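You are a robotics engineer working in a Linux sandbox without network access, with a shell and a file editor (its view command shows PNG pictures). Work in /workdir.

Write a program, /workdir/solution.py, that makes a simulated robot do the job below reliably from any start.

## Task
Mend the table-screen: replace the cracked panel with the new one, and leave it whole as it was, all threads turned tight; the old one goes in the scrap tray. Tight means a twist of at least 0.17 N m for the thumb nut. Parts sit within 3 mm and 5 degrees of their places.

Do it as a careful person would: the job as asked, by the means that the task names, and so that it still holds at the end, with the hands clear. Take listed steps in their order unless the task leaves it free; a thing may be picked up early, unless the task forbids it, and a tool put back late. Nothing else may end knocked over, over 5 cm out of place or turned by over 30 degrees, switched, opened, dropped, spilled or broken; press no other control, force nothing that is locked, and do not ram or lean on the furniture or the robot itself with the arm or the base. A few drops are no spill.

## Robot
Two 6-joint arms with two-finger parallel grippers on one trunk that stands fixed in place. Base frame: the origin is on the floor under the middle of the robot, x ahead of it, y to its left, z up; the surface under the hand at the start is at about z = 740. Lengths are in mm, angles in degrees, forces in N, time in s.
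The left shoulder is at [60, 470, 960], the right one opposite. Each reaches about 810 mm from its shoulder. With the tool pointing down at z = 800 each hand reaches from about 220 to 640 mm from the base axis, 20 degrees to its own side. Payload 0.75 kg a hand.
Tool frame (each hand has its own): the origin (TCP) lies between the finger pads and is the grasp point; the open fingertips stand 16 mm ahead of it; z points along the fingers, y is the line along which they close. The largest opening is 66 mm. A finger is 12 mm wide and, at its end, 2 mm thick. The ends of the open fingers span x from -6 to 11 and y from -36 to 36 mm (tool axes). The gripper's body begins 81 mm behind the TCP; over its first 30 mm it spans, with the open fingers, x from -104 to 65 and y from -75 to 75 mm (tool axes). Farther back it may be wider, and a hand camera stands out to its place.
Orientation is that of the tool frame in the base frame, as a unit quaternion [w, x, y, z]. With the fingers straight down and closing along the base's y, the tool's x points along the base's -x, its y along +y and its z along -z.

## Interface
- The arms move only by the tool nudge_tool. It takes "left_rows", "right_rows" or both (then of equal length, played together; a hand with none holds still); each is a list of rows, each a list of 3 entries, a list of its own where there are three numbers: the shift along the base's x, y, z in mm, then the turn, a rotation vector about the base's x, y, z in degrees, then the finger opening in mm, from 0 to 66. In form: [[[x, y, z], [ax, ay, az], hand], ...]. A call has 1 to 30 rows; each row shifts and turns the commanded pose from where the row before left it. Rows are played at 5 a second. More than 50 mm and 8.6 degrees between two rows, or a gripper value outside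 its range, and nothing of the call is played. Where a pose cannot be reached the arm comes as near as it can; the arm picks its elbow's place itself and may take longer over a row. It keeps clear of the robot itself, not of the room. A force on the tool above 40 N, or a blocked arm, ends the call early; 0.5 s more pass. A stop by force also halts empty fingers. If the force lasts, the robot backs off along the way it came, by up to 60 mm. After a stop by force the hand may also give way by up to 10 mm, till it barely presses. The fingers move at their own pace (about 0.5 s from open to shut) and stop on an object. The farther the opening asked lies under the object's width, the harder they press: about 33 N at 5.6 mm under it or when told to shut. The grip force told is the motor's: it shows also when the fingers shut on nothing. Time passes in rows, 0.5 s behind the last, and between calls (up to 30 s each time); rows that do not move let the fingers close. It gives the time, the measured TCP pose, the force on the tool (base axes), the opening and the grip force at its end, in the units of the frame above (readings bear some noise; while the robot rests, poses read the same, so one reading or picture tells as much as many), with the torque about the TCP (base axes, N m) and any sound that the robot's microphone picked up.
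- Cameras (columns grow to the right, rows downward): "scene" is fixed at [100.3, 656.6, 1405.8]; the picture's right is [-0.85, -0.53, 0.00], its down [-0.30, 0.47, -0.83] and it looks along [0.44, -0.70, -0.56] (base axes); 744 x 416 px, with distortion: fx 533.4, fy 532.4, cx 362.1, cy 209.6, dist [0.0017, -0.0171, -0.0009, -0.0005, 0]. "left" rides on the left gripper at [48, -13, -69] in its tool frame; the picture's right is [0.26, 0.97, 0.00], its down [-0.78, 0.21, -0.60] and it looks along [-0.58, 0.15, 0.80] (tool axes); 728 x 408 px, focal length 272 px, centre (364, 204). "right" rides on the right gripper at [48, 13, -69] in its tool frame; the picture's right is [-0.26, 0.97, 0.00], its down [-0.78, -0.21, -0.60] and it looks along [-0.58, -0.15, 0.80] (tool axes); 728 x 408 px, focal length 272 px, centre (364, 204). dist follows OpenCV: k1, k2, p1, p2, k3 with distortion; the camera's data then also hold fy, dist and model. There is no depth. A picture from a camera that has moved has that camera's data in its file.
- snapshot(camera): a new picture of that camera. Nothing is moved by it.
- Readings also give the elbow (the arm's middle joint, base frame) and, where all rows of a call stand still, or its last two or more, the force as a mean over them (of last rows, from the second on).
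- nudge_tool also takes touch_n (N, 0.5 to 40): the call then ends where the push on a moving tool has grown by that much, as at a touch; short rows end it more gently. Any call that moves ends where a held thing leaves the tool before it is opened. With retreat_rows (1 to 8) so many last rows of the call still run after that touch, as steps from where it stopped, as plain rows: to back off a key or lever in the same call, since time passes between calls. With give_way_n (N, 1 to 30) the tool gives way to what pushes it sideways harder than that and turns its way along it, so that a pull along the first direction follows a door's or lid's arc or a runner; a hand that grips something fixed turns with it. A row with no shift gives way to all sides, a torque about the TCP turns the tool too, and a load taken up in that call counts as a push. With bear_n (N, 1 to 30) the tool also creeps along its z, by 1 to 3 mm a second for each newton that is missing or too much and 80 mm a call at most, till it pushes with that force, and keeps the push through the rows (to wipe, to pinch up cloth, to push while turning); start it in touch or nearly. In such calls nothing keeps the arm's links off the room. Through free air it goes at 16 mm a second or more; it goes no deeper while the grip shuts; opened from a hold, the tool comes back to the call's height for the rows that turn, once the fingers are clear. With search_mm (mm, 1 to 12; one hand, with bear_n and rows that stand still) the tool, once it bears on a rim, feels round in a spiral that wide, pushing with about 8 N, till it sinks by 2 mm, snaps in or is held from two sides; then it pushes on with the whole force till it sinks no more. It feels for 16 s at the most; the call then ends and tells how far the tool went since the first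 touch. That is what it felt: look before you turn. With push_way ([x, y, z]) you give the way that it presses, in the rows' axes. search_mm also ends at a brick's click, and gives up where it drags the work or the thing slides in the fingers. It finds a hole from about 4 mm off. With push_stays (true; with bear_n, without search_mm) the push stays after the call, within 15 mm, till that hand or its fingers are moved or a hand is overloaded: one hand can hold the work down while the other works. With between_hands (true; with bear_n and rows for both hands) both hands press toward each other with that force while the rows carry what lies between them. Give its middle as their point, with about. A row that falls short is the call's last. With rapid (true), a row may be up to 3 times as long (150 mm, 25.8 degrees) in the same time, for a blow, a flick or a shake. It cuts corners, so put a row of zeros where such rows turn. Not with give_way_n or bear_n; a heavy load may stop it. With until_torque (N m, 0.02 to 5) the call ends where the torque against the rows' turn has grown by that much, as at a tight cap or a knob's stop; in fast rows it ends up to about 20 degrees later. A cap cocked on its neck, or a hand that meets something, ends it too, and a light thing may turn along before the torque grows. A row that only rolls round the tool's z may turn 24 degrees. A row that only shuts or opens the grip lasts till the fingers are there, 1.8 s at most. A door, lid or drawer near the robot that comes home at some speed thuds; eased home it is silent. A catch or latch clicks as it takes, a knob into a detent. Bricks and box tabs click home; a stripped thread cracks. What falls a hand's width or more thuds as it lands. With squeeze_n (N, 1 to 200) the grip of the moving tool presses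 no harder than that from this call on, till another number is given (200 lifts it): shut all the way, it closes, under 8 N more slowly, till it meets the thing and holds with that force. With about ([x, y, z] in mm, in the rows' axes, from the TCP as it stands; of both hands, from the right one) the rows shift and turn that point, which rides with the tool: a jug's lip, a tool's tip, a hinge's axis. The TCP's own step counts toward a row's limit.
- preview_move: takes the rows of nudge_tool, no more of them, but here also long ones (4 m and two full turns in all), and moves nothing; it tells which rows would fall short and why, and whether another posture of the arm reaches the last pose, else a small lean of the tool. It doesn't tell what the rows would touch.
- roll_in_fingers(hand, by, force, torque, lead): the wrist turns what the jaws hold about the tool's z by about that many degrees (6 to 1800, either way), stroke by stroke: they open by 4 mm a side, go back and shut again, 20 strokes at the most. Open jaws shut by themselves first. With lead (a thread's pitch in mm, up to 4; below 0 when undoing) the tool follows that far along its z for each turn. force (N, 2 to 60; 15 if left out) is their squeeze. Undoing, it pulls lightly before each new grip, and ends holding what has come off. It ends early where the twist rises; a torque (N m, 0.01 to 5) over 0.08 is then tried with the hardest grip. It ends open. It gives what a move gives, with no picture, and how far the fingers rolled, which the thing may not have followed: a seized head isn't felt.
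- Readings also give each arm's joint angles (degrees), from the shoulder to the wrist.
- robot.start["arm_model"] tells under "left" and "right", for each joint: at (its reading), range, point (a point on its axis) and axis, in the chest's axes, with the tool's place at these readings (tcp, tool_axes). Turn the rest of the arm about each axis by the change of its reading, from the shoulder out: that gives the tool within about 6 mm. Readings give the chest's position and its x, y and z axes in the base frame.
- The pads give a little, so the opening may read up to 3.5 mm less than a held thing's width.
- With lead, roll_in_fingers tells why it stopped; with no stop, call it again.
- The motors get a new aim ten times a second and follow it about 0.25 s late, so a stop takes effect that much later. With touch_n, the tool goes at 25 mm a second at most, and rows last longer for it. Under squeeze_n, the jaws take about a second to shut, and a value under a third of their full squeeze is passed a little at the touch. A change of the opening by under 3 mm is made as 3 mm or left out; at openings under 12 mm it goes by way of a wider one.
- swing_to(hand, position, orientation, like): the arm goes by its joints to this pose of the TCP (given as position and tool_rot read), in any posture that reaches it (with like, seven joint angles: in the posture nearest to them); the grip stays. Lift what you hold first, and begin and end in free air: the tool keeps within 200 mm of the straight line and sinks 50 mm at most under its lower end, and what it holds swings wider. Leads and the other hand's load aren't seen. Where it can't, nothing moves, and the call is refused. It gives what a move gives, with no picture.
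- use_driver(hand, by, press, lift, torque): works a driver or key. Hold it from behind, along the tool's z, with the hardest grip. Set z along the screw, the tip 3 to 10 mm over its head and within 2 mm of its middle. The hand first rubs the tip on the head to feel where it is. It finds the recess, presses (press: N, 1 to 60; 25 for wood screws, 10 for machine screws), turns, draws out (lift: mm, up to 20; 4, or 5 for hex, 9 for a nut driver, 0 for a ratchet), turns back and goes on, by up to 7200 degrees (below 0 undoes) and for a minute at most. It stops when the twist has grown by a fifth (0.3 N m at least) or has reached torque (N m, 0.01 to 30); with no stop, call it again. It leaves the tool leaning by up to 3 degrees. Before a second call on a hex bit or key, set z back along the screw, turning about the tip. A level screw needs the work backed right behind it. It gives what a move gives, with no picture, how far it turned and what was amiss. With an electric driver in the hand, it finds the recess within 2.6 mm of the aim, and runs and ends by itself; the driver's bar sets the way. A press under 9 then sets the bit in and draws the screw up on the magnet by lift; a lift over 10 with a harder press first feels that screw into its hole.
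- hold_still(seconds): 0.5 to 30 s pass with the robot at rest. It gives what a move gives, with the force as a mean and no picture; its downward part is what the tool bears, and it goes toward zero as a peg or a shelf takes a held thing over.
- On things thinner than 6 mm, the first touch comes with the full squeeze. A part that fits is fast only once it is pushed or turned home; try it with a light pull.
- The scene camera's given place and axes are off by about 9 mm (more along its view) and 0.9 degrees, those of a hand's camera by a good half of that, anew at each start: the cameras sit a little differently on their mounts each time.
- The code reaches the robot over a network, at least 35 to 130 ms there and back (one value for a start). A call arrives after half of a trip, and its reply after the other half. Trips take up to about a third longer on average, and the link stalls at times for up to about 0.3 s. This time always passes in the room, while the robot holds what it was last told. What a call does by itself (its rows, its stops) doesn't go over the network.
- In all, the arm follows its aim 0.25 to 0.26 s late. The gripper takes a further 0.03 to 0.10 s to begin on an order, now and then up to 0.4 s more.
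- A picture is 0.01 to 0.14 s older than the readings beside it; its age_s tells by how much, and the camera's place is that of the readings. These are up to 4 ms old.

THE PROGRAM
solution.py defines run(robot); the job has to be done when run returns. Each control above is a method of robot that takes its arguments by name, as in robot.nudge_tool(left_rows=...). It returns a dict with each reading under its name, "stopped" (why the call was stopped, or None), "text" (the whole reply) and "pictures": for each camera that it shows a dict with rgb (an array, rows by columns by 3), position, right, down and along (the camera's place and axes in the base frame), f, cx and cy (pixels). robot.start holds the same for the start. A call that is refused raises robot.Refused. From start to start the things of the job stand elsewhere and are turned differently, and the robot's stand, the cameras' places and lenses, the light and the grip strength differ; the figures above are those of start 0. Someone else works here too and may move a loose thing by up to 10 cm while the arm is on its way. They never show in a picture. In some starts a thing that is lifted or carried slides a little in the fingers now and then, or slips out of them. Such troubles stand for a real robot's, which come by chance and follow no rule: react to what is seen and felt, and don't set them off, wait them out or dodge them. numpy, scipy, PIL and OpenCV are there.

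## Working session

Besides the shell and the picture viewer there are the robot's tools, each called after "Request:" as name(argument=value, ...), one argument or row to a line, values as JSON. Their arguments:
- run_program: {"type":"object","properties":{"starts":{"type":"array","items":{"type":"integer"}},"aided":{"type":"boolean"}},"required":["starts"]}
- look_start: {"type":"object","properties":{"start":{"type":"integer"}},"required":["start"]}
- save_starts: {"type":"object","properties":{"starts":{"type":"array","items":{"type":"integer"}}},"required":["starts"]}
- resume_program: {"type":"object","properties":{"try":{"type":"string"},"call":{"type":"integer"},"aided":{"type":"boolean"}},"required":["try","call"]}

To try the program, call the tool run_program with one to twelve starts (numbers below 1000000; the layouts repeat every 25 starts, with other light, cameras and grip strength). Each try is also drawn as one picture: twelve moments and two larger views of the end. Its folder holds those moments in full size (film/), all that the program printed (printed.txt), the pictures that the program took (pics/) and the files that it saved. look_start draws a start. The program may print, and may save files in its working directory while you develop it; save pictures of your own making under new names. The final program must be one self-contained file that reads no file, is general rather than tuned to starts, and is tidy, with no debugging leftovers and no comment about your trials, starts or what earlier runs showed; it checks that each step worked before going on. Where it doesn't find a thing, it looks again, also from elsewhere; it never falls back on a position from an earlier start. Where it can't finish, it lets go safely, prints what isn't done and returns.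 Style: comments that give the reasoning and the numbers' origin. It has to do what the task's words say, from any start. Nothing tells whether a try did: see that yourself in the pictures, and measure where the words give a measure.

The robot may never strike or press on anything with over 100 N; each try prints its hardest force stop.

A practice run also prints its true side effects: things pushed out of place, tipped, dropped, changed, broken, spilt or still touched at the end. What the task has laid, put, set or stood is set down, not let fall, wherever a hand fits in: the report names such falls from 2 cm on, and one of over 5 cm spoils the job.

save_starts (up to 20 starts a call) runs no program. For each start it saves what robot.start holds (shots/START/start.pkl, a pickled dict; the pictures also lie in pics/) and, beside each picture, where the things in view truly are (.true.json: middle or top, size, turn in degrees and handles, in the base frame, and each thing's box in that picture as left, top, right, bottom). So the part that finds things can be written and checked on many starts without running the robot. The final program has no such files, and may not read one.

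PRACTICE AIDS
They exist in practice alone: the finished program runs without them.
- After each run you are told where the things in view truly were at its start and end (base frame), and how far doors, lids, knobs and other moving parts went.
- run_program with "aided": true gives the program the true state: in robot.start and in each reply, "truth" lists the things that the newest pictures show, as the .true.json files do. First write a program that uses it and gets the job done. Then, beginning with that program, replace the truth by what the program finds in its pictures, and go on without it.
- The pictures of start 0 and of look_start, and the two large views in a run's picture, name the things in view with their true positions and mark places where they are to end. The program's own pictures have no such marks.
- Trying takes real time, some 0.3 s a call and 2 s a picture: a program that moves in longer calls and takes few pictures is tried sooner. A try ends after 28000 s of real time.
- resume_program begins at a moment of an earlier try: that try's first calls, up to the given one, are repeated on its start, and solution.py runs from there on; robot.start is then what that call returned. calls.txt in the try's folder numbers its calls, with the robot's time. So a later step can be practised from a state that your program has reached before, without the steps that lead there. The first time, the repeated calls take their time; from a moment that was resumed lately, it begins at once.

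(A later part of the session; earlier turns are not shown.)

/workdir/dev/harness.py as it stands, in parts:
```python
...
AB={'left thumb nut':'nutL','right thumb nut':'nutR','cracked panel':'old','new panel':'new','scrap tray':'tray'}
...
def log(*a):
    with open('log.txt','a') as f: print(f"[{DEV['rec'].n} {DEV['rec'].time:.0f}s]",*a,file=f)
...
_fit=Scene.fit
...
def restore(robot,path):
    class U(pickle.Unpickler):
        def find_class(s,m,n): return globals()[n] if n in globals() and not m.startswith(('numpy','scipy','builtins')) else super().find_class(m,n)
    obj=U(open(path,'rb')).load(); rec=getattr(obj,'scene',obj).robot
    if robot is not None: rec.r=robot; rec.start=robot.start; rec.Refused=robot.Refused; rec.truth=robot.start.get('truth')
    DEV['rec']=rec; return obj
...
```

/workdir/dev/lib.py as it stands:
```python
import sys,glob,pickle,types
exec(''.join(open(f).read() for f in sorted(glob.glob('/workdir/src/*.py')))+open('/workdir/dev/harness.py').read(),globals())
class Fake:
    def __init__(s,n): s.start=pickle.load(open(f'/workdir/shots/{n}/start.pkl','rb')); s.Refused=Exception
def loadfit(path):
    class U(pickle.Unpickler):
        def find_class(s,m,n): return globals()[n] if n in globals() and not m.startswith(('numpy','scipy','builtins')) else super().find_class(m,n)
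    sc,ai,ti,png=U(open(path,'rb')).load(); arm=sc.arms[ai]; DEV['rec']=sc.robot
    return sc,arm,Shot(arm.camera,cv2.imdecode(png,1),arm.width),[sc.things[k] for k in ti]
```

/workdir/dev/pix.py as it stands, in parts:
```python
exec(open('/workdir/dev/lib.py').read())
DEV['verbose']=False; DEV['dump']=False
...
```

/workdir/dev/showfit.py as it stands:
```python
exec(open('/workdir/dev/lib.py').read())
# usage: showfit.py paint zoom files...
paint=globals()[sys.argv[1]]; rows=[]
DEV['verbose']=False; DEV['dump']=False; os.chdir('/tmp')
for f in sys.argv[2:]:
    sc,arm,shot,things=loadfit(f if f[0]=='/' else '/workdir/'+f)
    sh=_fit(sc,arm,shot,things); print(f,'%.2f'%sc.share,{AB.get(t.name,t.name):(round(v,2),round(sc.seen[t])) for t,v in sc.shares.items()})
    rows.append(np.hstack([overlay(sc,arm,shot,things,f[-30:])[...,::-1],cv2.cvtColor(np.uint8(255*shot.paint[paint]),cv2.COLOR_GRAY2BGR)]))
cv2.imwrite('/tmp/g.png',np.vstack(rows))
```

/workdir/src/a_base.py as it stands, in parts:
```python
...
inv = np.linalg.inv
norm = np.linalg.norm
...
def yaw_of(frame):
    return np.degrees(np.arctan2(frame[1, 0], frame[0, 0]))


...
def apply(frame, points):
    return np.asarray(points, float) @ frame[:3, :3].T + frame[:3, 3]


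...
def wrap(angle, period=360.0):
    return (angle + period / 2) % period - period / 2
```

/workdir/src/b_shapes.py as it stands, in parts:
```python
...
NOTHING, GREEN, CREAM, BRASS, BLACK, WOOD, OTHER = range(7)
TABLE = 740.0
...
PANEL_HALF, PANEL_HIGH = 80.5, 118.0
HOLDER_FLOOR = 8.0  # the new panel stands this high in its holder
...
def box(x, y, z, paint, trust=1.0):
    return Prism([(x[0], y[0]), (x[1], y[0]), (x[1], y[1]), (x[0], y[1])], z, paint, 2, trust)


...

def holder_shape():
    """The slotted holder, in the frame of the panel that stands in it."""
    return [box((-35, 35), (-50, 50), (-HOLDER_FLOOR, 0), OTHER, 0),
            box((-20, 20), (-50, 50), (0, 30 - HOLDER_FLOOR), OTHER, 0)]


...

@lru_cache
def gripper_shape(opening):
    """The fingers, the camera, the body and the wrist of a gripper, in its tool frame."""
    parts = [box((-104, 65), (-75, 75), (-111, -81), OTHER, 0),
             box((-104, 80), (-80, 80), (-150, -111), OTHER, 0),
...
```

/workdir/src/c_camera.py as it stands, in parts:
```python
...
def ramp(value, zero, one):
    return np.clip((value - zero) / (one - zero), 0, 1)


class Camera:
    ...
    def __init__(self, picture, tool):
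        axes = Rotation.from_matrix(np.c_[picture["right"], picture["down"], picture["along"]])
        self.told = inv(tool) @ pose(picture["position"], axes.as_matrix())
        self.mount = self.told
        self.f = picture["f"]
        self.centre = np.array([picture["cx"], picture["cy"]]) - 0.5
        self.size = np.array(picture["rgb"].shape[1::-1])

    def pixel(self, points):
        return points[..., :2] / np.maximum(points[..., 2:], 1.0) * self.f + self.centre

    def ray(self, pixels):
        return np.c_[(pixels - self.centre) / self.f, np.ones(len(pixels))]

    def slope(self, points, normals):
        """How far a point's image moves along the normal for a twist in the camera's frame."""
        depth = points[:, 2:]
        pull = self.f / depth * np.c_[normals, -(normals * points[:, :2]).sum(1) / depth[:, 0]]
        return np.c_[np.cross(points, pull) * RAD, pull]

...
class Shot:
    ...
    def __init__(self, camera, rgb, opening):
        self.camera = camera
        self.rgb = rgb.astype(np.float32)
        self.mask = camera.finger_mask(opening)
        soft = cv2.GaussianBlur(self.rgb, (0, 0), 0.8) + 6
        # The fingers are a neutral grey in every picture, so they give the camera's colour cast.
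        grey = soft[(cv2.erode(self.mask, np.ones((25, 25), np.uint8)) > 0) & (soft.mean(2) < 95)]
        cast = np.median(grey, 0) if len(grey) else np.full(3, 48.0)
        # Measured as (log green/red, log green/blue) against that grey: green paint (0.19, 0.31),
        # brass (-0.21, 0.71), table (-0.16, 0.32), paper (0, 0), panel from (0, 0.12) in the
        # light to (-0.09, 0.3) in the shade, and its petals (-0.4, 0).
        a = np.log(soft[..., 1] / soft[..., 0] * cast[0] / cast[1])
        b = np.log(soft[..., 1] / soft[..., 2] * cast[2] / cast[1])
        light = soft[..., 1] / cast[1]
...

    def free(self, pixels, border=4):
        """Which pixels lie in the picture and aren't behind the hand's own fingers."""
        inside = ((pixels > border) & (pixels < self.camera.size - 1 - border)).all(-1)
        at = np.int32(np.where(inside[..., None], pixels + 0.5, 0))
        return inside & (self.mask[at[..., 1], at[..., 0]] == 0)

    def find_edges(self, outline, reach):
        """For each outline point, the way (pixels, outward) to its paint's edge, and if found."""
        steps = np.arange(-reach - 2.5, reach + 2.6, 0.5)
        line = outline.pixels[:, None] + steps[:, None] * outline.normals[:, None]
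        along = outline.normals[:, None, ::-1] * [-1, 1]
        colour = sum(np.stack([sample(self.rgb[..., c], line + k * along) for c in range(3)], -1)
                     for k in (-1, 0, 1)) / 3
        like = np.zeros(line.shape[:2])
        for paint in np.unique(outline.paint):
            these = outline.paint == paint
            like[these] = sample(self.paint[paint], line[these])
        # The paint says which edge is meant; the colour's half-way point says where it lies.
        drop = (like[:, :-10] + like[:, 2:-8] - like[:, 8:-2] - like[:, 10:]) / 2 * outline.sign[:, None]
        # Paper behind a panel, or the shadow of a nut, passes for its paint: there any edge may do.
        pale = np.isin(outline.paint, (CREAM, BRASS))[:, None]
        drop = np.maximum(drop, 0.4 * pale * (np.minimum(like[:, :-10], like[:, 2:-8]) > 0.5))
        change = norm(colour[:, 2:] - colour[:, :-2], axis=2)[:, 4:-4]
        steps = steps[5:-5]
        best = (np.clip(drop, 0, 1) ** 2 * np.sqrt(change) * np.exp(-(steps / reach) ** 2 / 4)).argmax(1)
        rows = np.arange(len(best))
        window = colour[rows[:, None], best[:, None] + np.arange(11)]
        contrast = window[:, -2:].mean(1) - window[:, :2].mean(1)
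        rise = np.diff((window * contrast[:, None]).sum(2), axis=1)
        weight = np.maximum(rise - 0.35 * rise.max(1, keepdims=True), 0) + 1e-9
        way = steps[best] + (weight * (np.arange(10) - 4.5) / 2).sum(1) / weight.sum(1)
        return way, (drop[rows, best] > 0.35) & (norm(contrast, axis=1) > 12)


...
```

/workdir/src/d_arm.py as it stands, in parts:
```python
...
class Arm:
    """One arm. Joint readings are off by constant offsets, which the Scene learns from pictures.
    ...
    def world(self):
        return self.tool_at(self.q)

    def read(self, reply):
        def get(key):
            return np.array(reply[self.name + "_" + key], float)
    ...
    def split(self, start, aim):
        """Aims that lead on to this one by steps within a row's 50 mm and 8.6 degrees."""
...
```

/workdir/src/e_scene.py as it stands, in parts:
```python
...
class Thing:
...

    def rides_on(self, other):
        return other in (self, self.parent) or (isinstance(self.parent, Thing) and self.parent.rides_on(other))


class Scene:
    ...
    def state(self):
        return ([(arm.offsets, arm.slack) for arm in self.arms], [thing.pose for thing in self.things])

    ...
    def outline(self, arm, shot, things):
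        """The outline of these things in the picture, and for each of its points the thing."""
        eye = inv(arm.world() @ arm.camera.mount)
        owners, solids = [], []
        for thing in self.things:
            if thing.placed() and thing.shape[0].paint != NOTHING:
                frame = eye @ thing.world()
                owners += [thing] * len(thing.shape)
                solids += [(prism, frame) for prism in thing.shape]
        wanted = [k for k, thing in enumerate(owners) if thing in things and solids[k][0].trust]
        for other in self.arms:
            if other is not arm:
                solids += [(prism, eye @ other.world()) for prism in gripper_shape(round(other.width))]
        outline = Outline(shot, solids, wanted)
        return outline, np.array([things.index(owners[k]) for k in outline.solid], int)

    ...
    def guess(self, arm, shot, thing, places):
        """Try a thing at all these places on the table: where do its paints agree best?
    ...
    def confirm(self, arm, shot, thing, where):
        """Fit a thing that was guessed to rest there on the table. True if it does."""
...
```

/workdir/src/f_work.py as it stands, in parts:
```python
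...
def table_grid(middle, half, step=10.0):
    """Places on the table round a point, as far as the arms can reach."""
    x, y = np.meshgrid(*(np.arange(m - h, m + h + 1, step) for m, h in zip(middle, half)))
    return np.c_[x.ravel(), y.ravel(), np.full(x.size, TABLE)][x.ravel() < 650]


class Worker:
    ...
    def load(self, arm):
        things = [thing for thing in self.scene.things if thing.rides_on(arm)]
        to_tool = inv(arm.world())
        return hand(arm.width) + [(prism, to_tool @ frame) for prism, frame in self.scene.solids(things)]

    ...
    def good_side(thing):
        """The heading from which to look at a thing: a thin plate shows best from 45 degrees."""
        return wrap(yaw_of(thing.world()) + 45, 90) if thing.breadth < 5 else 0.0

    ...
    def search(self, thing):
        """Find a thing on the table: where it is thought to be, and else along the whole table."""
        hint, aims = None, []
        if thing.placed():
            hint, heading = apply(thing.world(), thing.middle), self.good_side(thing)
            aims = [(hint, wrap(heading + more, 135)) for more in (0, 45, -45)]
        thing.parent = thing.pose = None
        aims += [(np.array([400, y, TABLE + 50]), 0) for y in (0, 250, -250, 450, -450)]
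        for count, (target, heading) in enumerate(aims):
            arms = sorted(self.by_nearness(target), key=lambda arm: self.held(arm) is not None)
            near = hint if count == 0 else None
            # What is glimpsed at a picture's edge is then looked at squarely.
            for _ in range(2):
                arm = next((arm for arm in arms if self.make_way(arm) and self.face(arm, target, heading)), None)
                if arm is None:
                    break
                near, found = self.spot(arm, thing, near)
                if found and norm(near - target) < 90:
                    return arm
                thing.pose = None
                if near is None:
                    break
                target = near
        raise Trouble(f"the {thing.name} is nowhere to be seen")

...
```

View /tmp/g.png

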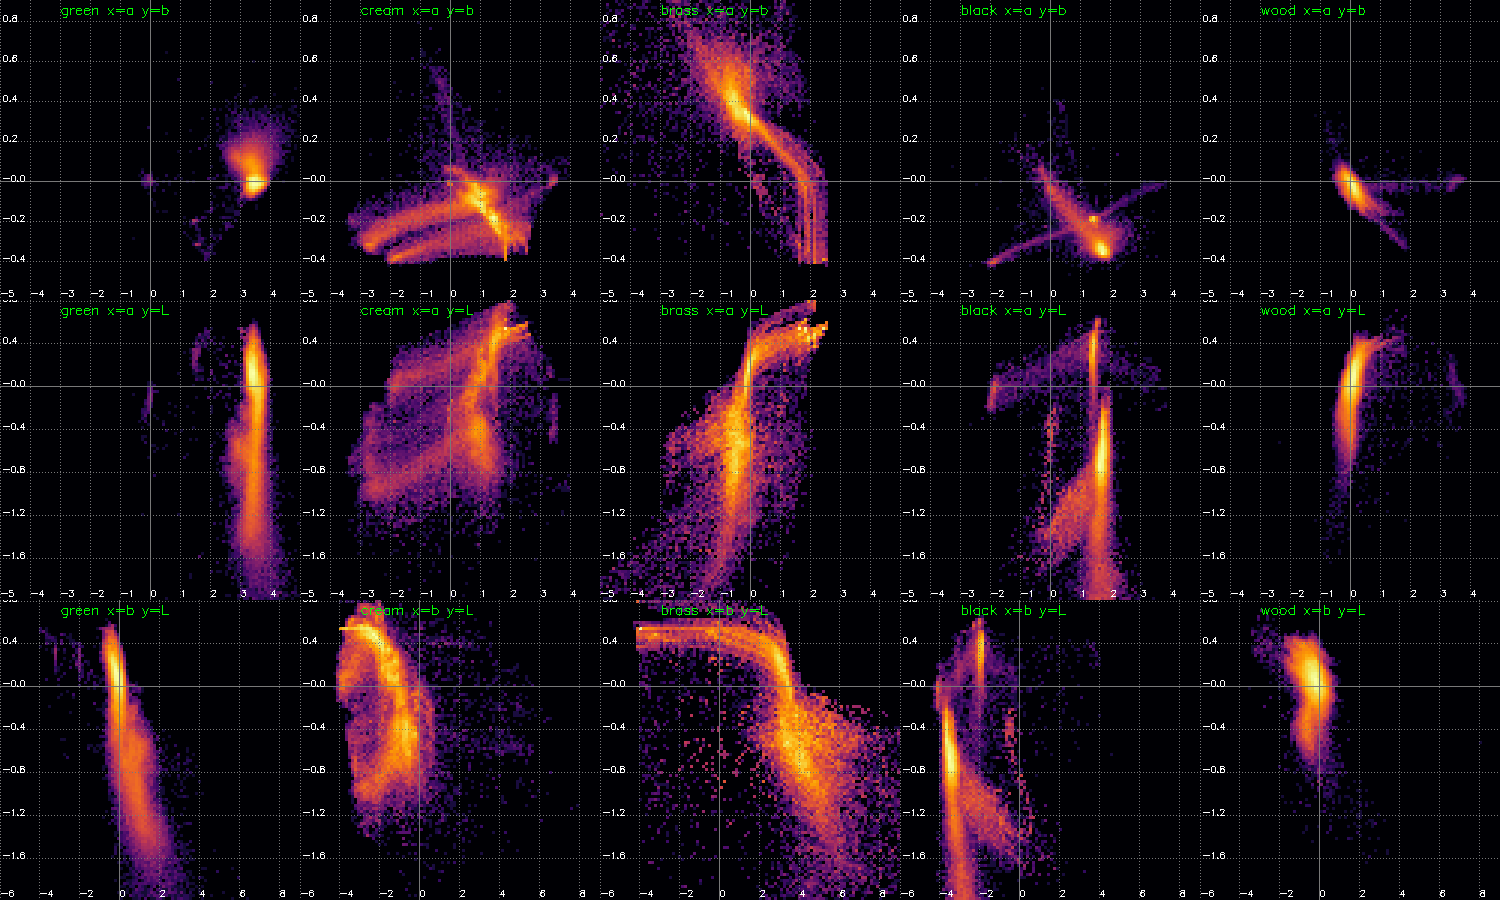

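```bash
cd /workdir; cp -r src src_033; python3 - <<'E'
p='src/c_camera.py'; s=open(p).read()
old=s[s.index("        # The fingers are a neutral grey in every picture"):s.index("    def free(self, pixels")]
new='''        # Colours are taken against the table's, as a = log green/red and b = log green/blue. So
        # measured, (a, b) is (0.34, 0) for the green paint, (-0.04, 0.35) for brass, (0.17, -0.35)
        # for paper and the black tray, (0.1, -0.08) for a panel in the shade, (0.15, -0.22) for
        # one in the light, and (-0.25, -0.3) for its petals.
        red, light, blue = np.moveaxis(np.log(soft / camera.table), 2, 0)
        a, b = light - red, light - blue
        plain = ramp(a - 0.1 * np.maximum(light, 0), 0.025, 0.06) * ramp(b, 0.13, 0.05)
        petal = ramp(a + b, -0.14, -0.2) * ramp(a, -0.38, -0.32)
        cream = (np.maximum(plain, petal) * ramp(a, 0.28, 0.21) * ramp(b - a / 3, -0.35, -0.31)
                 * ramp(light, -1.25, -0.95))
        # The panel's top edge is often overexposed to white. So is paper, but that is wide.
        white = np.float32(ramp(soft.min(2), 185, 215))
        white -= 0.45 * cv2.morphologyEx(white, cv2.MORPH_OPEN, np.ones((21, 21), np.uint8))
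        # Where the lamp is mirrored in a nut, its top is bright yellow or white: a bright patch
        # that borders on brass is brass too.
        brass = np.float32(ramp(a + b, 0.09, 0.19) * ramp(a, 0.24, 0.17))
        bright = np.float32(ramp((soft / soft.max((0, 1)))[..., :2].min(2), 0.8, 0.88))
        glare = cv2.dilate(cv2.erode(brass, np.ones((3, 3), np.uint8)), np.ones((9, 9), np.uint8))
        for _ in range(45):
            glare = np.minimum(cv2.dilate(glare, np.ones((3, 3), np.uint8)), bright)
        self.paint = {
            GREEN: ramp(a, 0.21, 0.29) * ramp(b, -0.24, -0.15),
            CREAM: np.maximum(cream, white),
            BRASS: np.maximum(brass, glare),
            BLACK: (ramp(np.hypot(a - 0.16, b + 0.33) - 0.15 * ramp(light, -0.7, -1.1), 0.22, 0.12)
                    * ramp(light, -0.05, -0.3)),
            WOOD: ramp(np.abs(a + 0.02), 0.14, 0.09) * ramp(np.abs(b), 0.24, 0.18)}

'''
s=s.replace(old,new)
s=s.replace('''        self.size = np.array(picture["rgb"].shape[1::-1])

''','''        self.size = np.array(picture["rgb"].shape[1::-1])
        self.table = self.table_colour(picture["rgb"], tool)

    def table_colour(self, rgb, tool):
        """The colour in which this camera shows the wooden table, from a picture of its middle."""
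        x, y = np.mgrid[290:430:5.0, -150:300:5.0].reshape(2, -1)
        pixels = self.pixel(apply(inv(tool @ self.mount), np.c_[x, y, np.full_like(x, TABLE)]))
        column, row = np.int32(pixels[((pixels > 0) & (pixels < self.size - 1)).all(1)]).T
        colours = (cv2.GaussianBlur(rgb.astype(np.float32), (0, 0), 2) + 6)[row, column]
        # Wood is 1.5 to 2 times as red as it is blue; green paint, panels and greys stay under 1.4.
        return np.median(colours[colours[:, 0] > 1.4 * colours[:, 2]], 0)

''')
open(p,'w').write(s)
p='dev/lib.py'; s=open(p).read()
s=s.replace("DEV['rec']=sc.robot\n","DEV['rec']=sc.robot\n    if not hasattr(arm.camera,'table'): arm.camera.table=ref_of(int(path.split('start')[1].split('/')[0]),arm.name)\n")
s+='''
@lru_cache
def ref_of(n,name): return Arm(Fake(n),name).camera.table
'''
open(p,'w').write(s)
E
cat > dev/refit.py <<'E'
import sys
exec(open('/workdir/dev/lib.py').read())
DEV['verbose']=False; DEV['dump']=False
res={}
for d in sys.argv[2:]:
  for f in sorted(glob.glob(d+'/L*.pkl')):
    sc,arm,shot,things=loadfit(f); ok=_fit(sc,arm,shot,things)
    res[f]=(ok,sc.share,{AB.get(t.name,t.name):(round(float(v),2),round(sc.seen[t])) for t,v in sc.shares.items() if sc.seen[t]>0},[t.world() for t in things],sc.surprise)
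pickle.dump(res,open(sys.argv[1],'wb'))
print(len(res),'mean',np.mean([r[1] for r in res.values()]),'fails',sum(not r[0] for r in res.values()))
for n in ('screen','rail','nutL','nutR','old','new','tray'):
    v=[r[2][n][0] for r in res.values() if n in r[2] and r[2][n][1]>8]; print(n,len(v),np.percentile(v,[2,10,50]))
for f,r in res.items():
    if r[1]<0.66: print(f[5:],r[0],'%.2f'%r[1],r[2])
E
cat > /tmp/t.py <<'E'
exec(open('/workdir/dev/lib.py').read())
for n in range(25):
    print(n,*[ '%s %s'%(np.round(ref_of(n,a)),np.log(ref_of(n,a)[1]/ref_of(n,a)[[0,2]])) for a in('left','right')])
E
export OMP_NUM_THREADS=1; python3 /tmp/t.py; python3 dev/refit.py /tmp/r1.pkl runs/033_start{5,15,2} > /tmp/o1 & python3 dev/refit.py /tmp/r2.pkl runs/033_start{3,1,11} runs/030_start0 > /tmp/o2; wait; cat /tmp/o1 /tmp/o2
```

```text
0 [147. 125.  89.] [-0.16  0.34] [169. 140. 100.] [-0.19  0.33]
1 [177. 143.  95.] [-0.21  0.41] [209. 161. 103.] [-0.26  0.45]
2 [188. 161. 115.] [-0.16  0.33] [195. 157. 108.] [-0.22  0.38]
3 [178. 148. 101.] [-0.19  0.38] [163. 140.  95.] [-0.16  0.38]
4 [175. 136.  86.] [-0.25  0.46] [199. 159. 102.] [-0.22  0.44]
5 [143. 119.  79.] [-0.19  0.4 ] [184. 144.  92.] [-0.24  0.45]
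6 [175. 143.  93.] [-0.2   0.43] [147. 158.  95.] [0.07 0.5 ]
7 [180. 148. 103.] [-0.2   0.36] [161. 132.  90.] [-0.2   0.39]
8 [142. 112.  77.] [-0.24  0.38] [172. 141.  99.] [-0.19  0.36]
9 [161. 134.  97.] [-0.18  0.33] [193. 167. 120.] [-0.14  0.33]
10 [174. 143.  97.] [-0.2   0.39] [176. 146.  97.] [-0.19  0.4 ]
11 [177. 150.  98.] [-0.17  0.42] [168. 153. 108.] [-0.1   0.35]
12 [198. 163. 113.] [-0.2   0.37] [180. 152. 106.] [-0.17  0.36]
13 [190. 158. 109.] [-0.19  0.37] [241. 191. 130.] [-0.23  0.38]
14 [187. 158. 108.] [-0.17  0.38] [221. 174. 109.] [-0.24  0.46]
15 [190. 150. 102.] [-0.24  0.39] [191. 151. 101.] [-0.23  0.4 ]
16 [192. 154. 101.] [-0.22  0.42] [174. 143.  95.] [-0.2  0.4]
17 [168. 133.  84.] [-0.24  0.46] [225. 184. 121.] [-0.2   0.42]
18 [163. 136.  92.] [-0.18  0.39] [198. 160. 107.] [-0.21  0.4 ]
19 [160. 130.  90.] [-0.21  0.37] [188. 156. 109.] [-0.19  0.36]
20 [219. 172. 114.] [-0.24  0.41] [171. 144.  89.] [-0.17  0.49]
21 [204. 162. 109.] [-0.23  0.39] [185. 152. 103.] [-0.2   0.38]
22 [143. 111.  75.] [-0.25  0.39] [173. 137.  92.] [-0.24  0.39]
23 [191. 155. 102.] [-0.21  0.42] [215. 166. 105.] [-0.26  0.46]
24 [160. 134.  89.] [-0.18  0.41] [189. 156. 108.] [-0.19  0.37]
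183 mean 0.8964328044408256 fails 6
screen 134 [0.57 0.72 0.94]
rail 128 [0.62 0.79 0.93]
nutL 68 [0.74 0.83 0.91]
nutR 69 [0.67 0.83 0.95]
old 85 [0.78 0.91 1.  ]
new 51 [0.26 0.7  0.97]
tray 9 [0.82 0.9  1.  ]
033_start5/L0218_41r.pkl False 0.00 {}
033_start15/L0028_07l.pkl False 0.26 {'new': (0.26, 76)}
033_start15/L0030_08l.pkl False 0.19 {'new': (0.19, 31)}
033_start15/L0210_42l.pkl False 0.42 {'new': (0.42, 34)}
033_start15/L0219_44l.pkl False 0.51 {'new': (0.51, 34)}
033_start15/L0228_46l.pkl False 0.44 {'new': (0.44, 34)}
202 mean 0.9272626387415356 fails 0
screen 160 [0.75 0.81 0.92]
rail 148 [0.63 0.81 0.94]
nutL 78 [0.78 0.83 0.93]
nutR 92 [0.47 0.62 0.95]
old 83 [0.94 0.95 1.  ]
new 54 [0.86 0.89 1.  ]
tray 5 [0.79 0.85 1.  ]
```

```bash
cd /workdir; python3 - <<'E'
p='src/c_camera.py'; s=open(p).read()
s=s.replace('''        # Wood is 1.5 to 2 times as red as it is blue; green paint, panels and greys stay under 1.4.
        return np.median(colours[colours[:, 0] > 1.4 * colours[:, 2]], 0)
''','''        # Wood is 1.1 to 1.3 times as red as green, and 1.6 to 2.1 times as red as blue.
        return np.median(colours[(colours[:, :1] > colours[:, 1:] * [1.03, 1.4]).all(1)], 0)
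''')
open(p,'w').write(s)
E
export OMP_NUM_THREADS=1; python3 /tmp/t.py | sed -n '7p;12p;21p'; python3 dev/showfit.py CREAM runs/033_start15/L0210_42l.pkl runs/033_start15/L0028_07l.pkl runs/033_start5/L0250_47r.pkl
```

```text
6 [177. 144.  94.] [-0.2   0.42] [164. 135.  86.] [-0.19  0.45]
11 [177. 150.  98.] [-0.17  0.42] [169. 153. 108.] [-0.1   0.35]
20 [219. 172. 114.] [-0.24  0.41] [188. 141.  87.] [-0.29  0.48]
runs/033_start15/L0210_42l.pkl 0.43 {'new': (np.float64(0.43), 34), 'holder': (np.float64(0.0), 0)}
runs/033_start15/L0028_07l.pkl 0.26 {'new': (np.float64(0.26), 76), 'holder': (np.float64(0.0), 0)}
runs/033_start5/L0250_47r.pkl 0.86 {'new': (np.float64(0.84), 65), 'screen': (np.float64(0.88), 73)}
```

View /tmp/g.png

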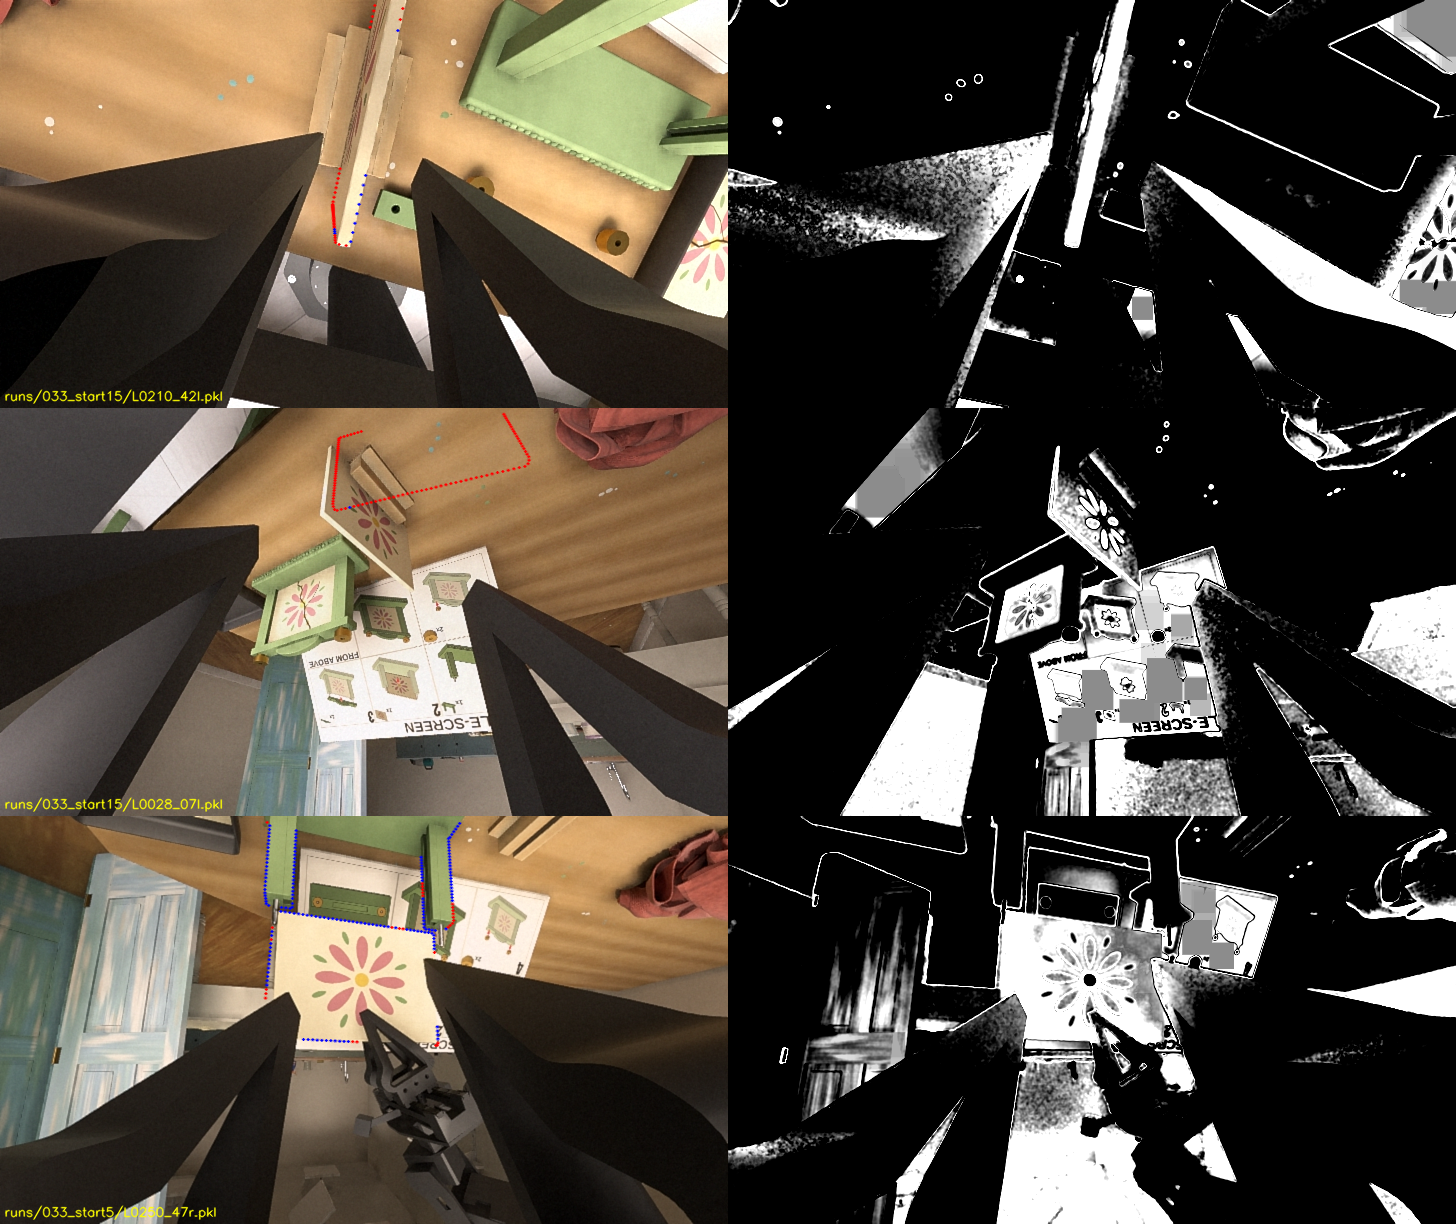

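```bash
cd /workdir; python3 - <<'E'
p='src/b_shapes.py'; s=open(p).read()
s=s.replace('''def holder_shape():
    """The slotted holder, in the frame of the panel that stands in it."""
    return [box((-35, 35), (-50, 50), (-HOLDER_FLOOR, 0), OTHER, 0),
            box((-20, 20), (-50, 50), (0, 30 - HOLDER_FLOOR), OTHER, 0)]
''','''# Seen edge-on, a panel's shaded faces take the table's colour; only its lit top stands out.
PANEL_EDGE_ON = [box((-3, 3), (-PANEL_HALF, PANEL_HALF), (PANEL_HIGH - 0.2, PANEL_HIGH), CREAM),
                 box((-2.9, 2.9), (0.1 - PANEL_HALF, PANEL_HALF - 0.1), (0, PANEL_HIGH - 0.2), NOTHING, 0)]


def holder_shape():
    """The slotted holder, in the frame of the panel that stands in it."""
    return [box((-35, 35), (-50, 50), (-HOLDER_FLOOR, 0), WOOD, 0),
            box((-20, 20), (-50, 50), (0, 30 - HOLDER_FLOOR), WOOD, 0)]
''')
open(p,'w').write(s)
p='src/e_scene.py'; s=open(p).read()
s=s.replace('''                frame = eye @ thing.world()
                owners += [thing] * len(thing.shape)
                solids += [(prism, frame) for prism in thing.shape]
''','''                frame = eye @ thing.world()
                sight = inv(frame)[:3, 3] - thing.middle
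                shape = PANEL_EDGE_ON if thing.breadth < 5 and abs(sight[0]) < 0.2 * norm(sight) else thing.shape
                owners += [thing] * len(shape)
                solids += [(prism, frame) for prism in shape]
''')
open(p,'w').write(s)
p='src/c_camera.py'; s=open(p).read()
s=s.replace('''        # Paper behind a panel, or the shadow of a nut, passes for its paint: there any edge may do.
        pale = np.isin(outline.paint, (CREAM, BRASS))[:, None]
        drop = np.maximum(drop, 0.4 * pale * (np.minimum(like[:, :-10], like[:, 2:-8]) > 0.5))
''','''        # Paper behind a panel, or the shadow of a nut, passes for its paint: there any edge may do.
        pale = np.isin(outline.paint, (CREAM, BRASS))[:, None]
        drop = np.maximum(drop, 0.4 * pale * (np.minimum(like[:, :-10], like[:, 2:-8]) > 0.3))
''')
open(p,'w').write(s)
p='dev/lib.py'; s=open(p).read()
s=s.replace("    return sc,arm,Shot","    [setattr(t,'shape',holder_shape()) for t in sc.things if t.name=='holder']\n    return sc,arm,Shot")
open(p,'w').write(s)
E
export OMP_NUM_THREADS=1; python3 dev/refit.py /tmp/r1.pkl runs/033_start{5,15,2} > /tmp/o1 & python3 dev/refit.py /tmp/r2.pkl runs/033_start{3,1,11} runs/030_start0 > /tmp/o2; wait; cat /tmp/o1 /tmp/o2; python3 - <<'E'
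import pickle
for p in('/tmp/r1.pkl','/tmp/r2.pkl'):
  for f,r in pickle.load(open(p,'rb')).items():
    if any(v[0]<0.7 and v[1]>8 for k,v in r[2].items() if k in('new','old')): print(f,r[2])
E
```

```text
183 mean 0.9068834092495939 fails 4
screen 134 [0.66 0.77 0.95]
rail 131 [0.63 0.79 0.93]
nutL 68 [0.75 0.84 0.92]
nutR 70 [0.7  0.84 0.95]
old 71 [0.76 0.92 0.97]
new 50 [0.26 0.71 0.99]
tray 9 [0.77 0.79 1.  ]
033_start5/L0218_41r.pkl False 0.06 {'tray': (0.06, 0)}
033_start15/L0028_07l.pkl False 0.26 {'new': (0.26, 77)}
033_start15/L0030_08l.pkl False 0.15 {'new': (0.15, 34)}
033_start15/L0032_09l.pkl False 0.60 {'new': (0.6, 46)}
202 mean 0.9271642789675237 fails 0
screen 160 [0.77 0.82 0.92]
rail 152 [0.63 0.81 0.94]
nutL 78 [0.81 0.85 0.95]
nutR 94 [0.47 0.64 0.95]
old 76 [0.94 0.95 1.  ]
new 49 [0.85 0.89 1.  ]
tray 5 [0.79 0.85 1.  ]
runs/033_start15/L0028_07l.pkl {'new': (0.26, 77)}
runs/033_start15/L0030_08l.pkl {'new': (0.15, 34)}
runs/033_start15/L0032_09l.pkl {'new': (0.6, 46)}
runs/033_start15/L0041_12l.pkl {'screen': (0.84, 21), 'rail': (0.93, 33), 'nutL': (0.89, 37), 'old': (0.68, 22)}
runs/033_start15/L0064_15l.pkl {'screen': (0.79, 21), 'rail': (0.93, 33), 'nutL': (0.89, 38), 'old': (0.61, 23)}
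```

```bash
cd /workdir; export OMP_NUM_THREADS=1; python3 dev/showfit.py CREAM runs/033_start15/L0030_08l.pkl runs/033_start15/L0032_09l.pkl runs/033_start15/L0210_42l.pkl; grep -n "L00\|\[2[0-9] \|\[3[0-9] " runs/033_start15/log.txt | cut -c1-160 | head
```

```text
runs/033_start15/L0030_08l.pkl 0.15 {'new': (np.float64(0.15), 34), 'holder': (np.float64(0.0), 0)}
runs/033_start15/L0032_09l.pkl 0.60 {'new': (np.float64(0.6), 46), 'holder': (np.float64(0.0), 0)}
runs/033_start15/L0210_42l.pkl 0.98 {'new': (np.float64(0.98), 50), 'holder': (np.float64(0.0), 0)}
6:[21 58s]   fit r 0.90 screen:0.89/58 rail:0.85/32 nutL:0.89/11 nutR:0.92/21 old:0.97/18 s1.0 screen(442.1,-7.5,740.0|0.0 -0.0 -0.3)
7:[23 69s]   fit r 0.94 screen:0.96/40 rail:0.95/54 nutL:0.86/14 nutR:0.84/16 old:1.00/21 s1.7 screen(441.4,-8.2,740.0|0.0 -0.0 -0.2)
8:[25 79s]   fit r 0.82 tray:0.82/36 s1.0 tray(372.4,-229.9,740.0|-0.0 0.0 -2.3)
9:[28 89s]   fit l FAIL 0.31 new:0.31/76 s0.8 new(314.0,262.0,748.0|0.0 0.0 162.0)
10:[30 95s]   fit l FAIL 0.30 new:0.30/43 s1.5 new(324.0,202.0,748.0|0.0 0.0 156.0)
11:[32 102s]   fit l 0.84 new:0.84/38 s0.9 new(368.3,180.9,748.0|0.0 -0.0 96.8)
12:[32 102s] CHECKPOINT 32
13:[32 102s] STEP unscrew left thumb nut
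14:[34 114s]   fit l 0.89 screen:0.91/58 rail:0.81/58 nutL:1.00/14 nutR:0.97/11 old:0.94/25 s0.6 screen(442.0,-8.4,740.0|0.0 -0.0 -0.1)
15:[37 120s]   fit l 0.92 screen:0.96/15 rail:0.91/44 nutL:0.84/35 old:1.00/32 s1.3 screen(443.3,-8.9,740.1|0.1 -0.1 -0.2)
```

View /tmp/g.png

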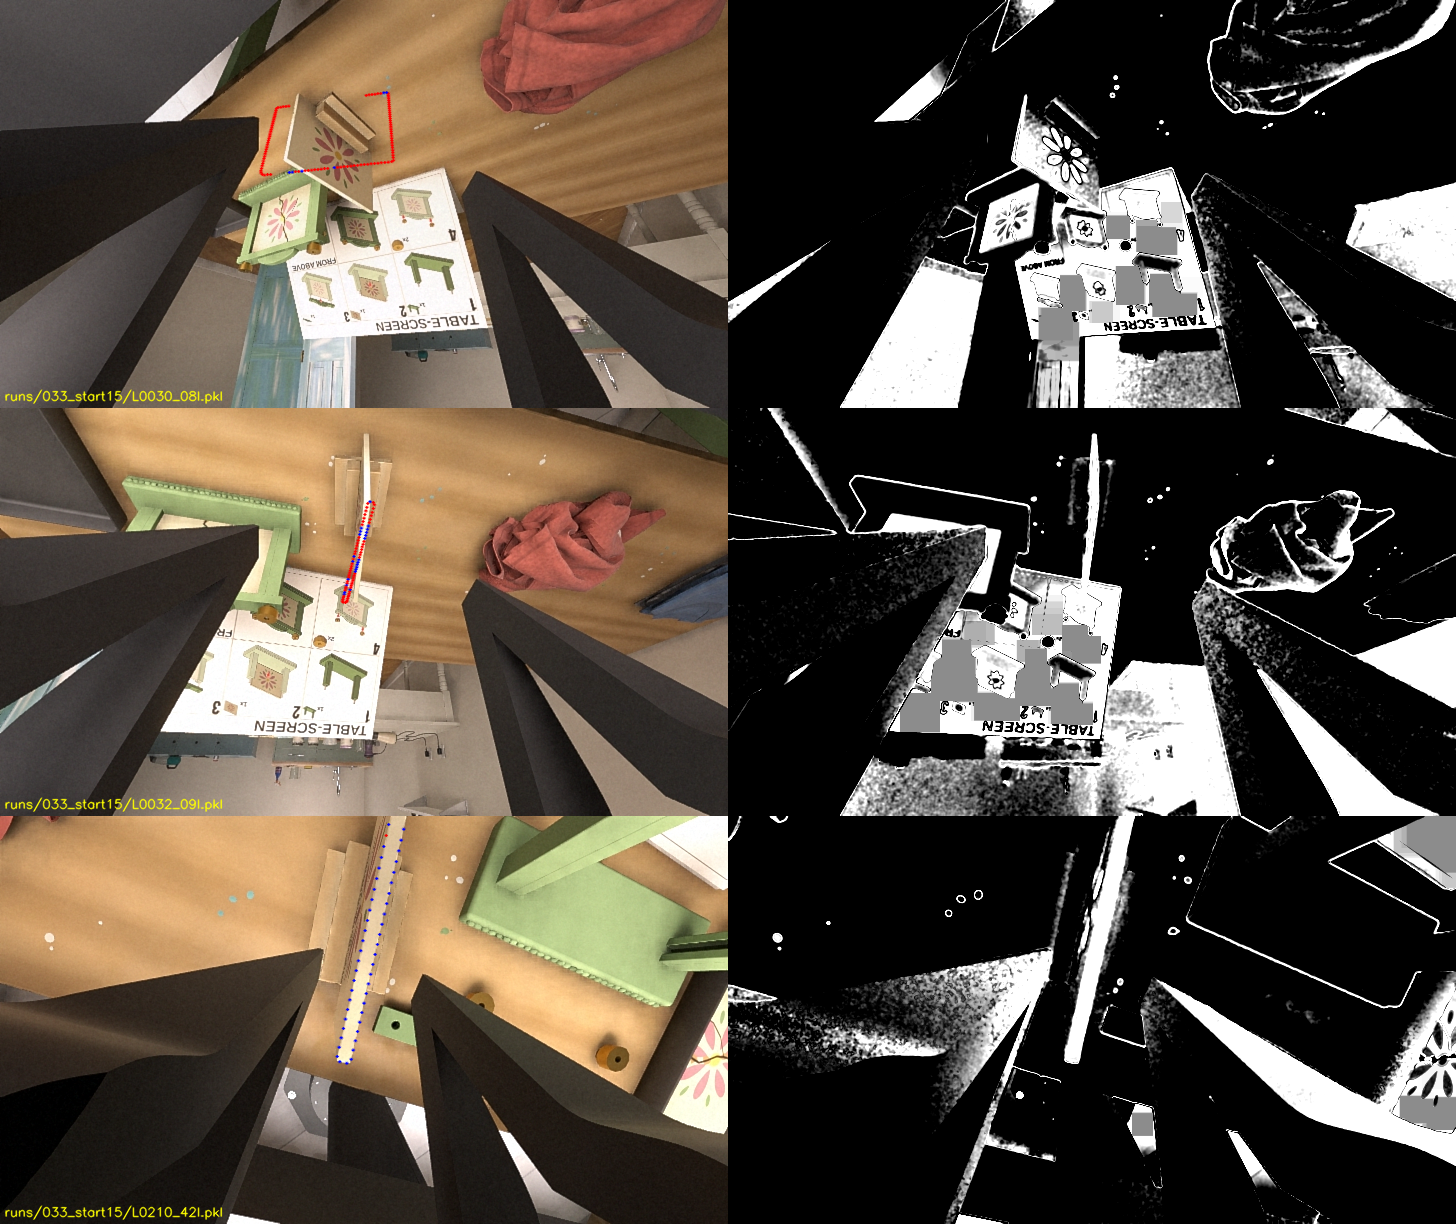

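```bash
cd /workdir; python3 - <<'E'
p='src/e_scene.py'; s=open(p).read()
s=s.replace('''                frame = eye @ thing.world()
                sight = inv(frame)[:3, 3] - thing.middle
                shape = PANEL_EDGE_ON if thing.breadth < 5 and abs(sight[0]) < 0.2 * norm(sight) else thing.shape
''','''                frame = eye @ thing.world()
                from_above = thing.edge_on(arm) and abs(inv(frame)[1, 3]) < PANEL_HALF + 20
                shape = PANEL_FROM_ABOVE if from_above else thing.shape
''')
s=s.replace('''    def rides_on(self, other):''','''    def edge_on(self, arm):
        """If this is a plate, and the arm's camera is within 12 degrees of its plane."""
        sight = (inv(self.world()) @ arm.world() @ arm.camera.mount)[:3, 3] - self.middle
        return self.breadth < 5 and abs(sight[0]) < 0.2 * norm(sight)

    def rides_on(self, other):''')
open(p,'w').write(s)
p='src/b_shapes.py'; s=open(p).read()
s=s.replace('''# Seen edge-on, a panel's shaded faces take the table's colour; only its lit top stands out.
PANEL_EDGE_ON = [box((-3, 3), (-PANEL_HALF, PANEL_HALF), (PANEL_HIGH - 0.2, PANEL_HIGH), CREAM),
                 box(''','''# Seen from right above, a panel's shaded faces take the table's colour; only its lit top stands out.
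PANEL_FROM_ABOVE = [box((-3, 3), (-PANEL_HALF, PANEL_HALF), (PANEL_HIGH - 0.2, PANEL_HIGH), CREAM),
                    box(''')
open(p,'w').write(s)
p='src/f_work.py'; s=open(p).read()
s=s.replace('''            # What is glimpsed at a picture's edge is then looked at squarely.
            for _ in range(2):''','''            # What is glimpsed at a picture's border, or edge-on, is then looked at squarely.
            for _ in range(3):''')
s=s.replace('''                if found and norm(near - target) < 90:
                    return arm
                thing.pose = None
''','''                if found and norm(near - target) < 90 and not thing.edge_on(arm):
                    return arm
                heading = self.good_side(thing) if found else wrap(heading + 40, 135)
                thing.pose = None
''')
open(p,'w').write(s)
E
cat > dev/guesstest.py <<'E'
exec(open('/workdir/dev/lib.py').read())
DEV['verbose']=False; DEV['dump']=False
for d in sys.argv[1:]:
    fs=sorted(glob.glob(d+'/L*.pkl')); ck=sorted(int(f.split('_')[-1][:-4]) for f in glob.glob(d+'/ck_*.pkl') if not f.endswith('t.pkl'))[1]
    job=restore(None,f'{d}/ck_{ck}.pkl'); print(d)
    for f in fs:
        if int(f.split('/L')[1][:4])>ck: break
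        sc,arm,shot,things=loadfit(f); _fit(sc,arm,shot,things); s=f[-12:-4]
        for name in('new panel','scrap tray'):
            th=[t for t in sc.things if t.name==name][0]; true=[t for t in job.scene.things if t.name==name][0].world(); th.pose=None
            where,area,shown=sc.guess(arm,shot,th,table_grid((420,0),(220,650),14))
            if where is None: s+=f' | {name[:3]} none'; continue
            st=sc.state(),sc.cov.copy(); ok=shown>0.85 and sc.confirm(arm,shot,th,where)
            s+=f' | {name[:3]} off {norm(where[:3,3]-true[:3,3]):4.0f} yaw {wrap(yaw_of(where)-yaw_of(true),180):4.0f} area {area:5.0f} shown {shown:.2f}'+(f' OK {norm(th.world()[:3,3]-true[:3,3]):.0f}' if ok else '     ')
        print(s)
E
export OMP_NUM_THREADS=1; python3 dev/guesstest.py runs/033_start{5,15,2} > /tmp/o1 & python3 dev/guesstest.py runs/033_start{3,1,11} > /tmp/o2; wait; cat /tmp/o1 /tmp/o2
```

```text
runs/033_start5
0016_01r | new off   28 yaw    1 area  8164 shown 0.94 OK 21 | scr off   15 yaw   -6 area 12987 shown 0.32     
0018_02r | new off   28 yaw  -11 area  3354 shown 1.00 OK 19 | scr none
0020_03r | new off   20 yaw    1 area  3223 shown 0.59      | scr off  172 yaw   57 area  3846 shown 0.82     
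0023_04l | new off  878 yaw   25 area  1457 shown 1.00      | scr off   16 yaw   -6 area  4221 shown 1.00     
0025_05l | new off   25 yaw   -5 area  3827 shown 0.90 OK 1 | scr off   16 yaw    3 area 15879 shown 0.59     
0030_06r | new off   82 yaw  -41 area  1546 shown 0.08      | scr off   21 yaw    3 area 24666 shown 0.78     
0033_07l | new off   12 yaw    7 area  4404 shown 1.00 OK 0 | scr none
runs/033_start15
0014_01l | new off   23 yaw   -1 area  6734 shown 0.99 OK 12 | scr off    4 yaw    2 area 19345 shown 0.64     
0016_02l | new off  872 yaw   11 area  1524 shown 1.00      | scr off   17 yaw   -7 area  4632 shown 1.00     
0018_03l | new off   56 yaw    5 area  2638 shown 0.66      | scr off   28 yaw   83 area 14994 shown 0.86     
0021_04r | new off   23 yaw   -7 area  3089 shown 1.00 OK 2 | scr none
0023_05r | new off    9 yaw   -1 area  7103 shown 0.90 OK 2 | scr off   37 yaw  -88 area  7499 shown 0.24     
0025_06r | new off   46 yaw   17 area  1215 shown 0.16      | scr off   10 yaw    2 area 19266 shown 1.00 OK 0
0028_07l | new off  832 yaw   11 area  1357 shown 0.76      | scr off   56 yaw   83 area   805 shown 0.28     
0030_08l | new off  753 yaw   11 area  1458 shown 0.96      | scr off   98 yaw   56 area   548 shown 0.63     
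0032_09l | new off   57 yaw    5 area   718 shown 0.74      | scr off   97 yaw   47 area 11599 shown 0.65     
runs/033_start2
0016_01r | new off   45 yaw    8 area  2851 shown 0.59      | scr off   20 yaw   -1 area 17257 shown 0.51     
0018_02r | new off   79 yaw  -10 area  2164 shown 1.00      | scr none
0021_03l | new off  890 yaw  -16 area  1839 shown 1.00      | scr off   47 yaw  -82 area  3475 shown 1.00     
0023_04l | new off   16 yaw  -16 area  2891 shown 0.31      | scr off   39 yaw    8 area 15951 shown 0.70     
0026_05r | new off  578 yaw  -88 area   367 shown 0.70      | scr off    6 yaw   -1 area 27993 shown 0.83     
0035_06l | new off    4 yaw    2 area  6735 shown 1.00 OK 0 | scr off   43 yaw  -73 area  2245 shown 0.96     
runs/033_start3
0014_01r | new off   26 yaw   -8 area  6073 shown 0.46      | scr off   54 yaw   90 area 18061 shown 0.70     
0016_02r | new off   13 yaw   -8 area  5797 shown 0.42      | scr off   19 yaw   -9 area 11948 shown 0.27     
0018_03r | new off   14 yaw   -2 area  3055 shown 1.00 OK 12 | scr off  578 yaw  -63 area   598 shown 0.99     
0020_04r | new off   13 yaw   -2 area  4283 shown 0.43      | scr off   16 yaw   -0 area 14731 shown 0.46     
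0023_05l | new off  846 yaw  -20 area   834 shown 1.00      | scr off   16 yaw   -0 area  4530 shown 1.00     
0025_06l | new off  428 yaw   64 area   335 shown 0.92      | scr off    5 yaw    9 area  7181 shown 0.52     
0030_07r | new off   34 yaw    4 area   752 shown 0.06      | scr off    5 yaw   -0 area 20029 shown 1.00 OK 1
0033_08l | new off   13 yaw   -2 area  2515 shown 1.00 OK 0 | scr off   16 yaw    9 area  2297 shown 0.85 OK 13
runs/033_start1
0016_01r | new off   12 yaw    2 area  5853 shown 0.91 OK 5 | scr off   29 yaw    0 area  5128 shown 0.15     
0018_02r | new off   23 yaw    8 area  3194 shown 1.00 OK 10 | scr none
0021_03l | new off  518 yaw   50 area   105 shown 0.14      | scr off   19 yaw    9 area  4534 shown 1.00 OK 6
0023_04l | new off   38 yaw   -4 area  5180 shown 0.58      | scr off   13 yaw   -9 area 14336 shown 0.49     
0028_05r | new off   61 yaw  -34 area   438 shown 0.02      | scr off   27 yaw    0 area 25572 shown 0.71     
0031_06l | new off    9 yaw    2 area  3368 shown 1.00 OK 5 | scr off  126 yaw   18 area  4581 shown 0.43     
runs/033_start11
0014_01l | new off   13 yaw  -12 area 12769 shown 0.71      | scr off   15 yaw   -2 area 21585 shown 0.90 OK 5
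0016_02l | new off   20 yaw    0 area  6505 shown 0.92 OK 9 | scr off   45 yaw  -74 area 18070 shown 0.90     
0018_03l | new none | scr off   13 yaw   -2 area  4080 shown 1.00 OK 2
0020_04l | new off   13 yaw    0 area  5010 shown 0.73      | scr off   45 yaw   -2 area 18243 shown 0.84     
0023_05r | new off   13 yaw    6 area  2916 shown 1.00 OK 3 | scr none
0027_06r | new off   31 yaw  -24 area  1676 shown 0.09      | scr off   41 yaw    7 area 25642 shown 0.65     
0030_07l | new off   22 yaw   24 area  2372 shown 1.00 OK 0 | scr off  126 yaw   61 area   423 shown 0.78     
```

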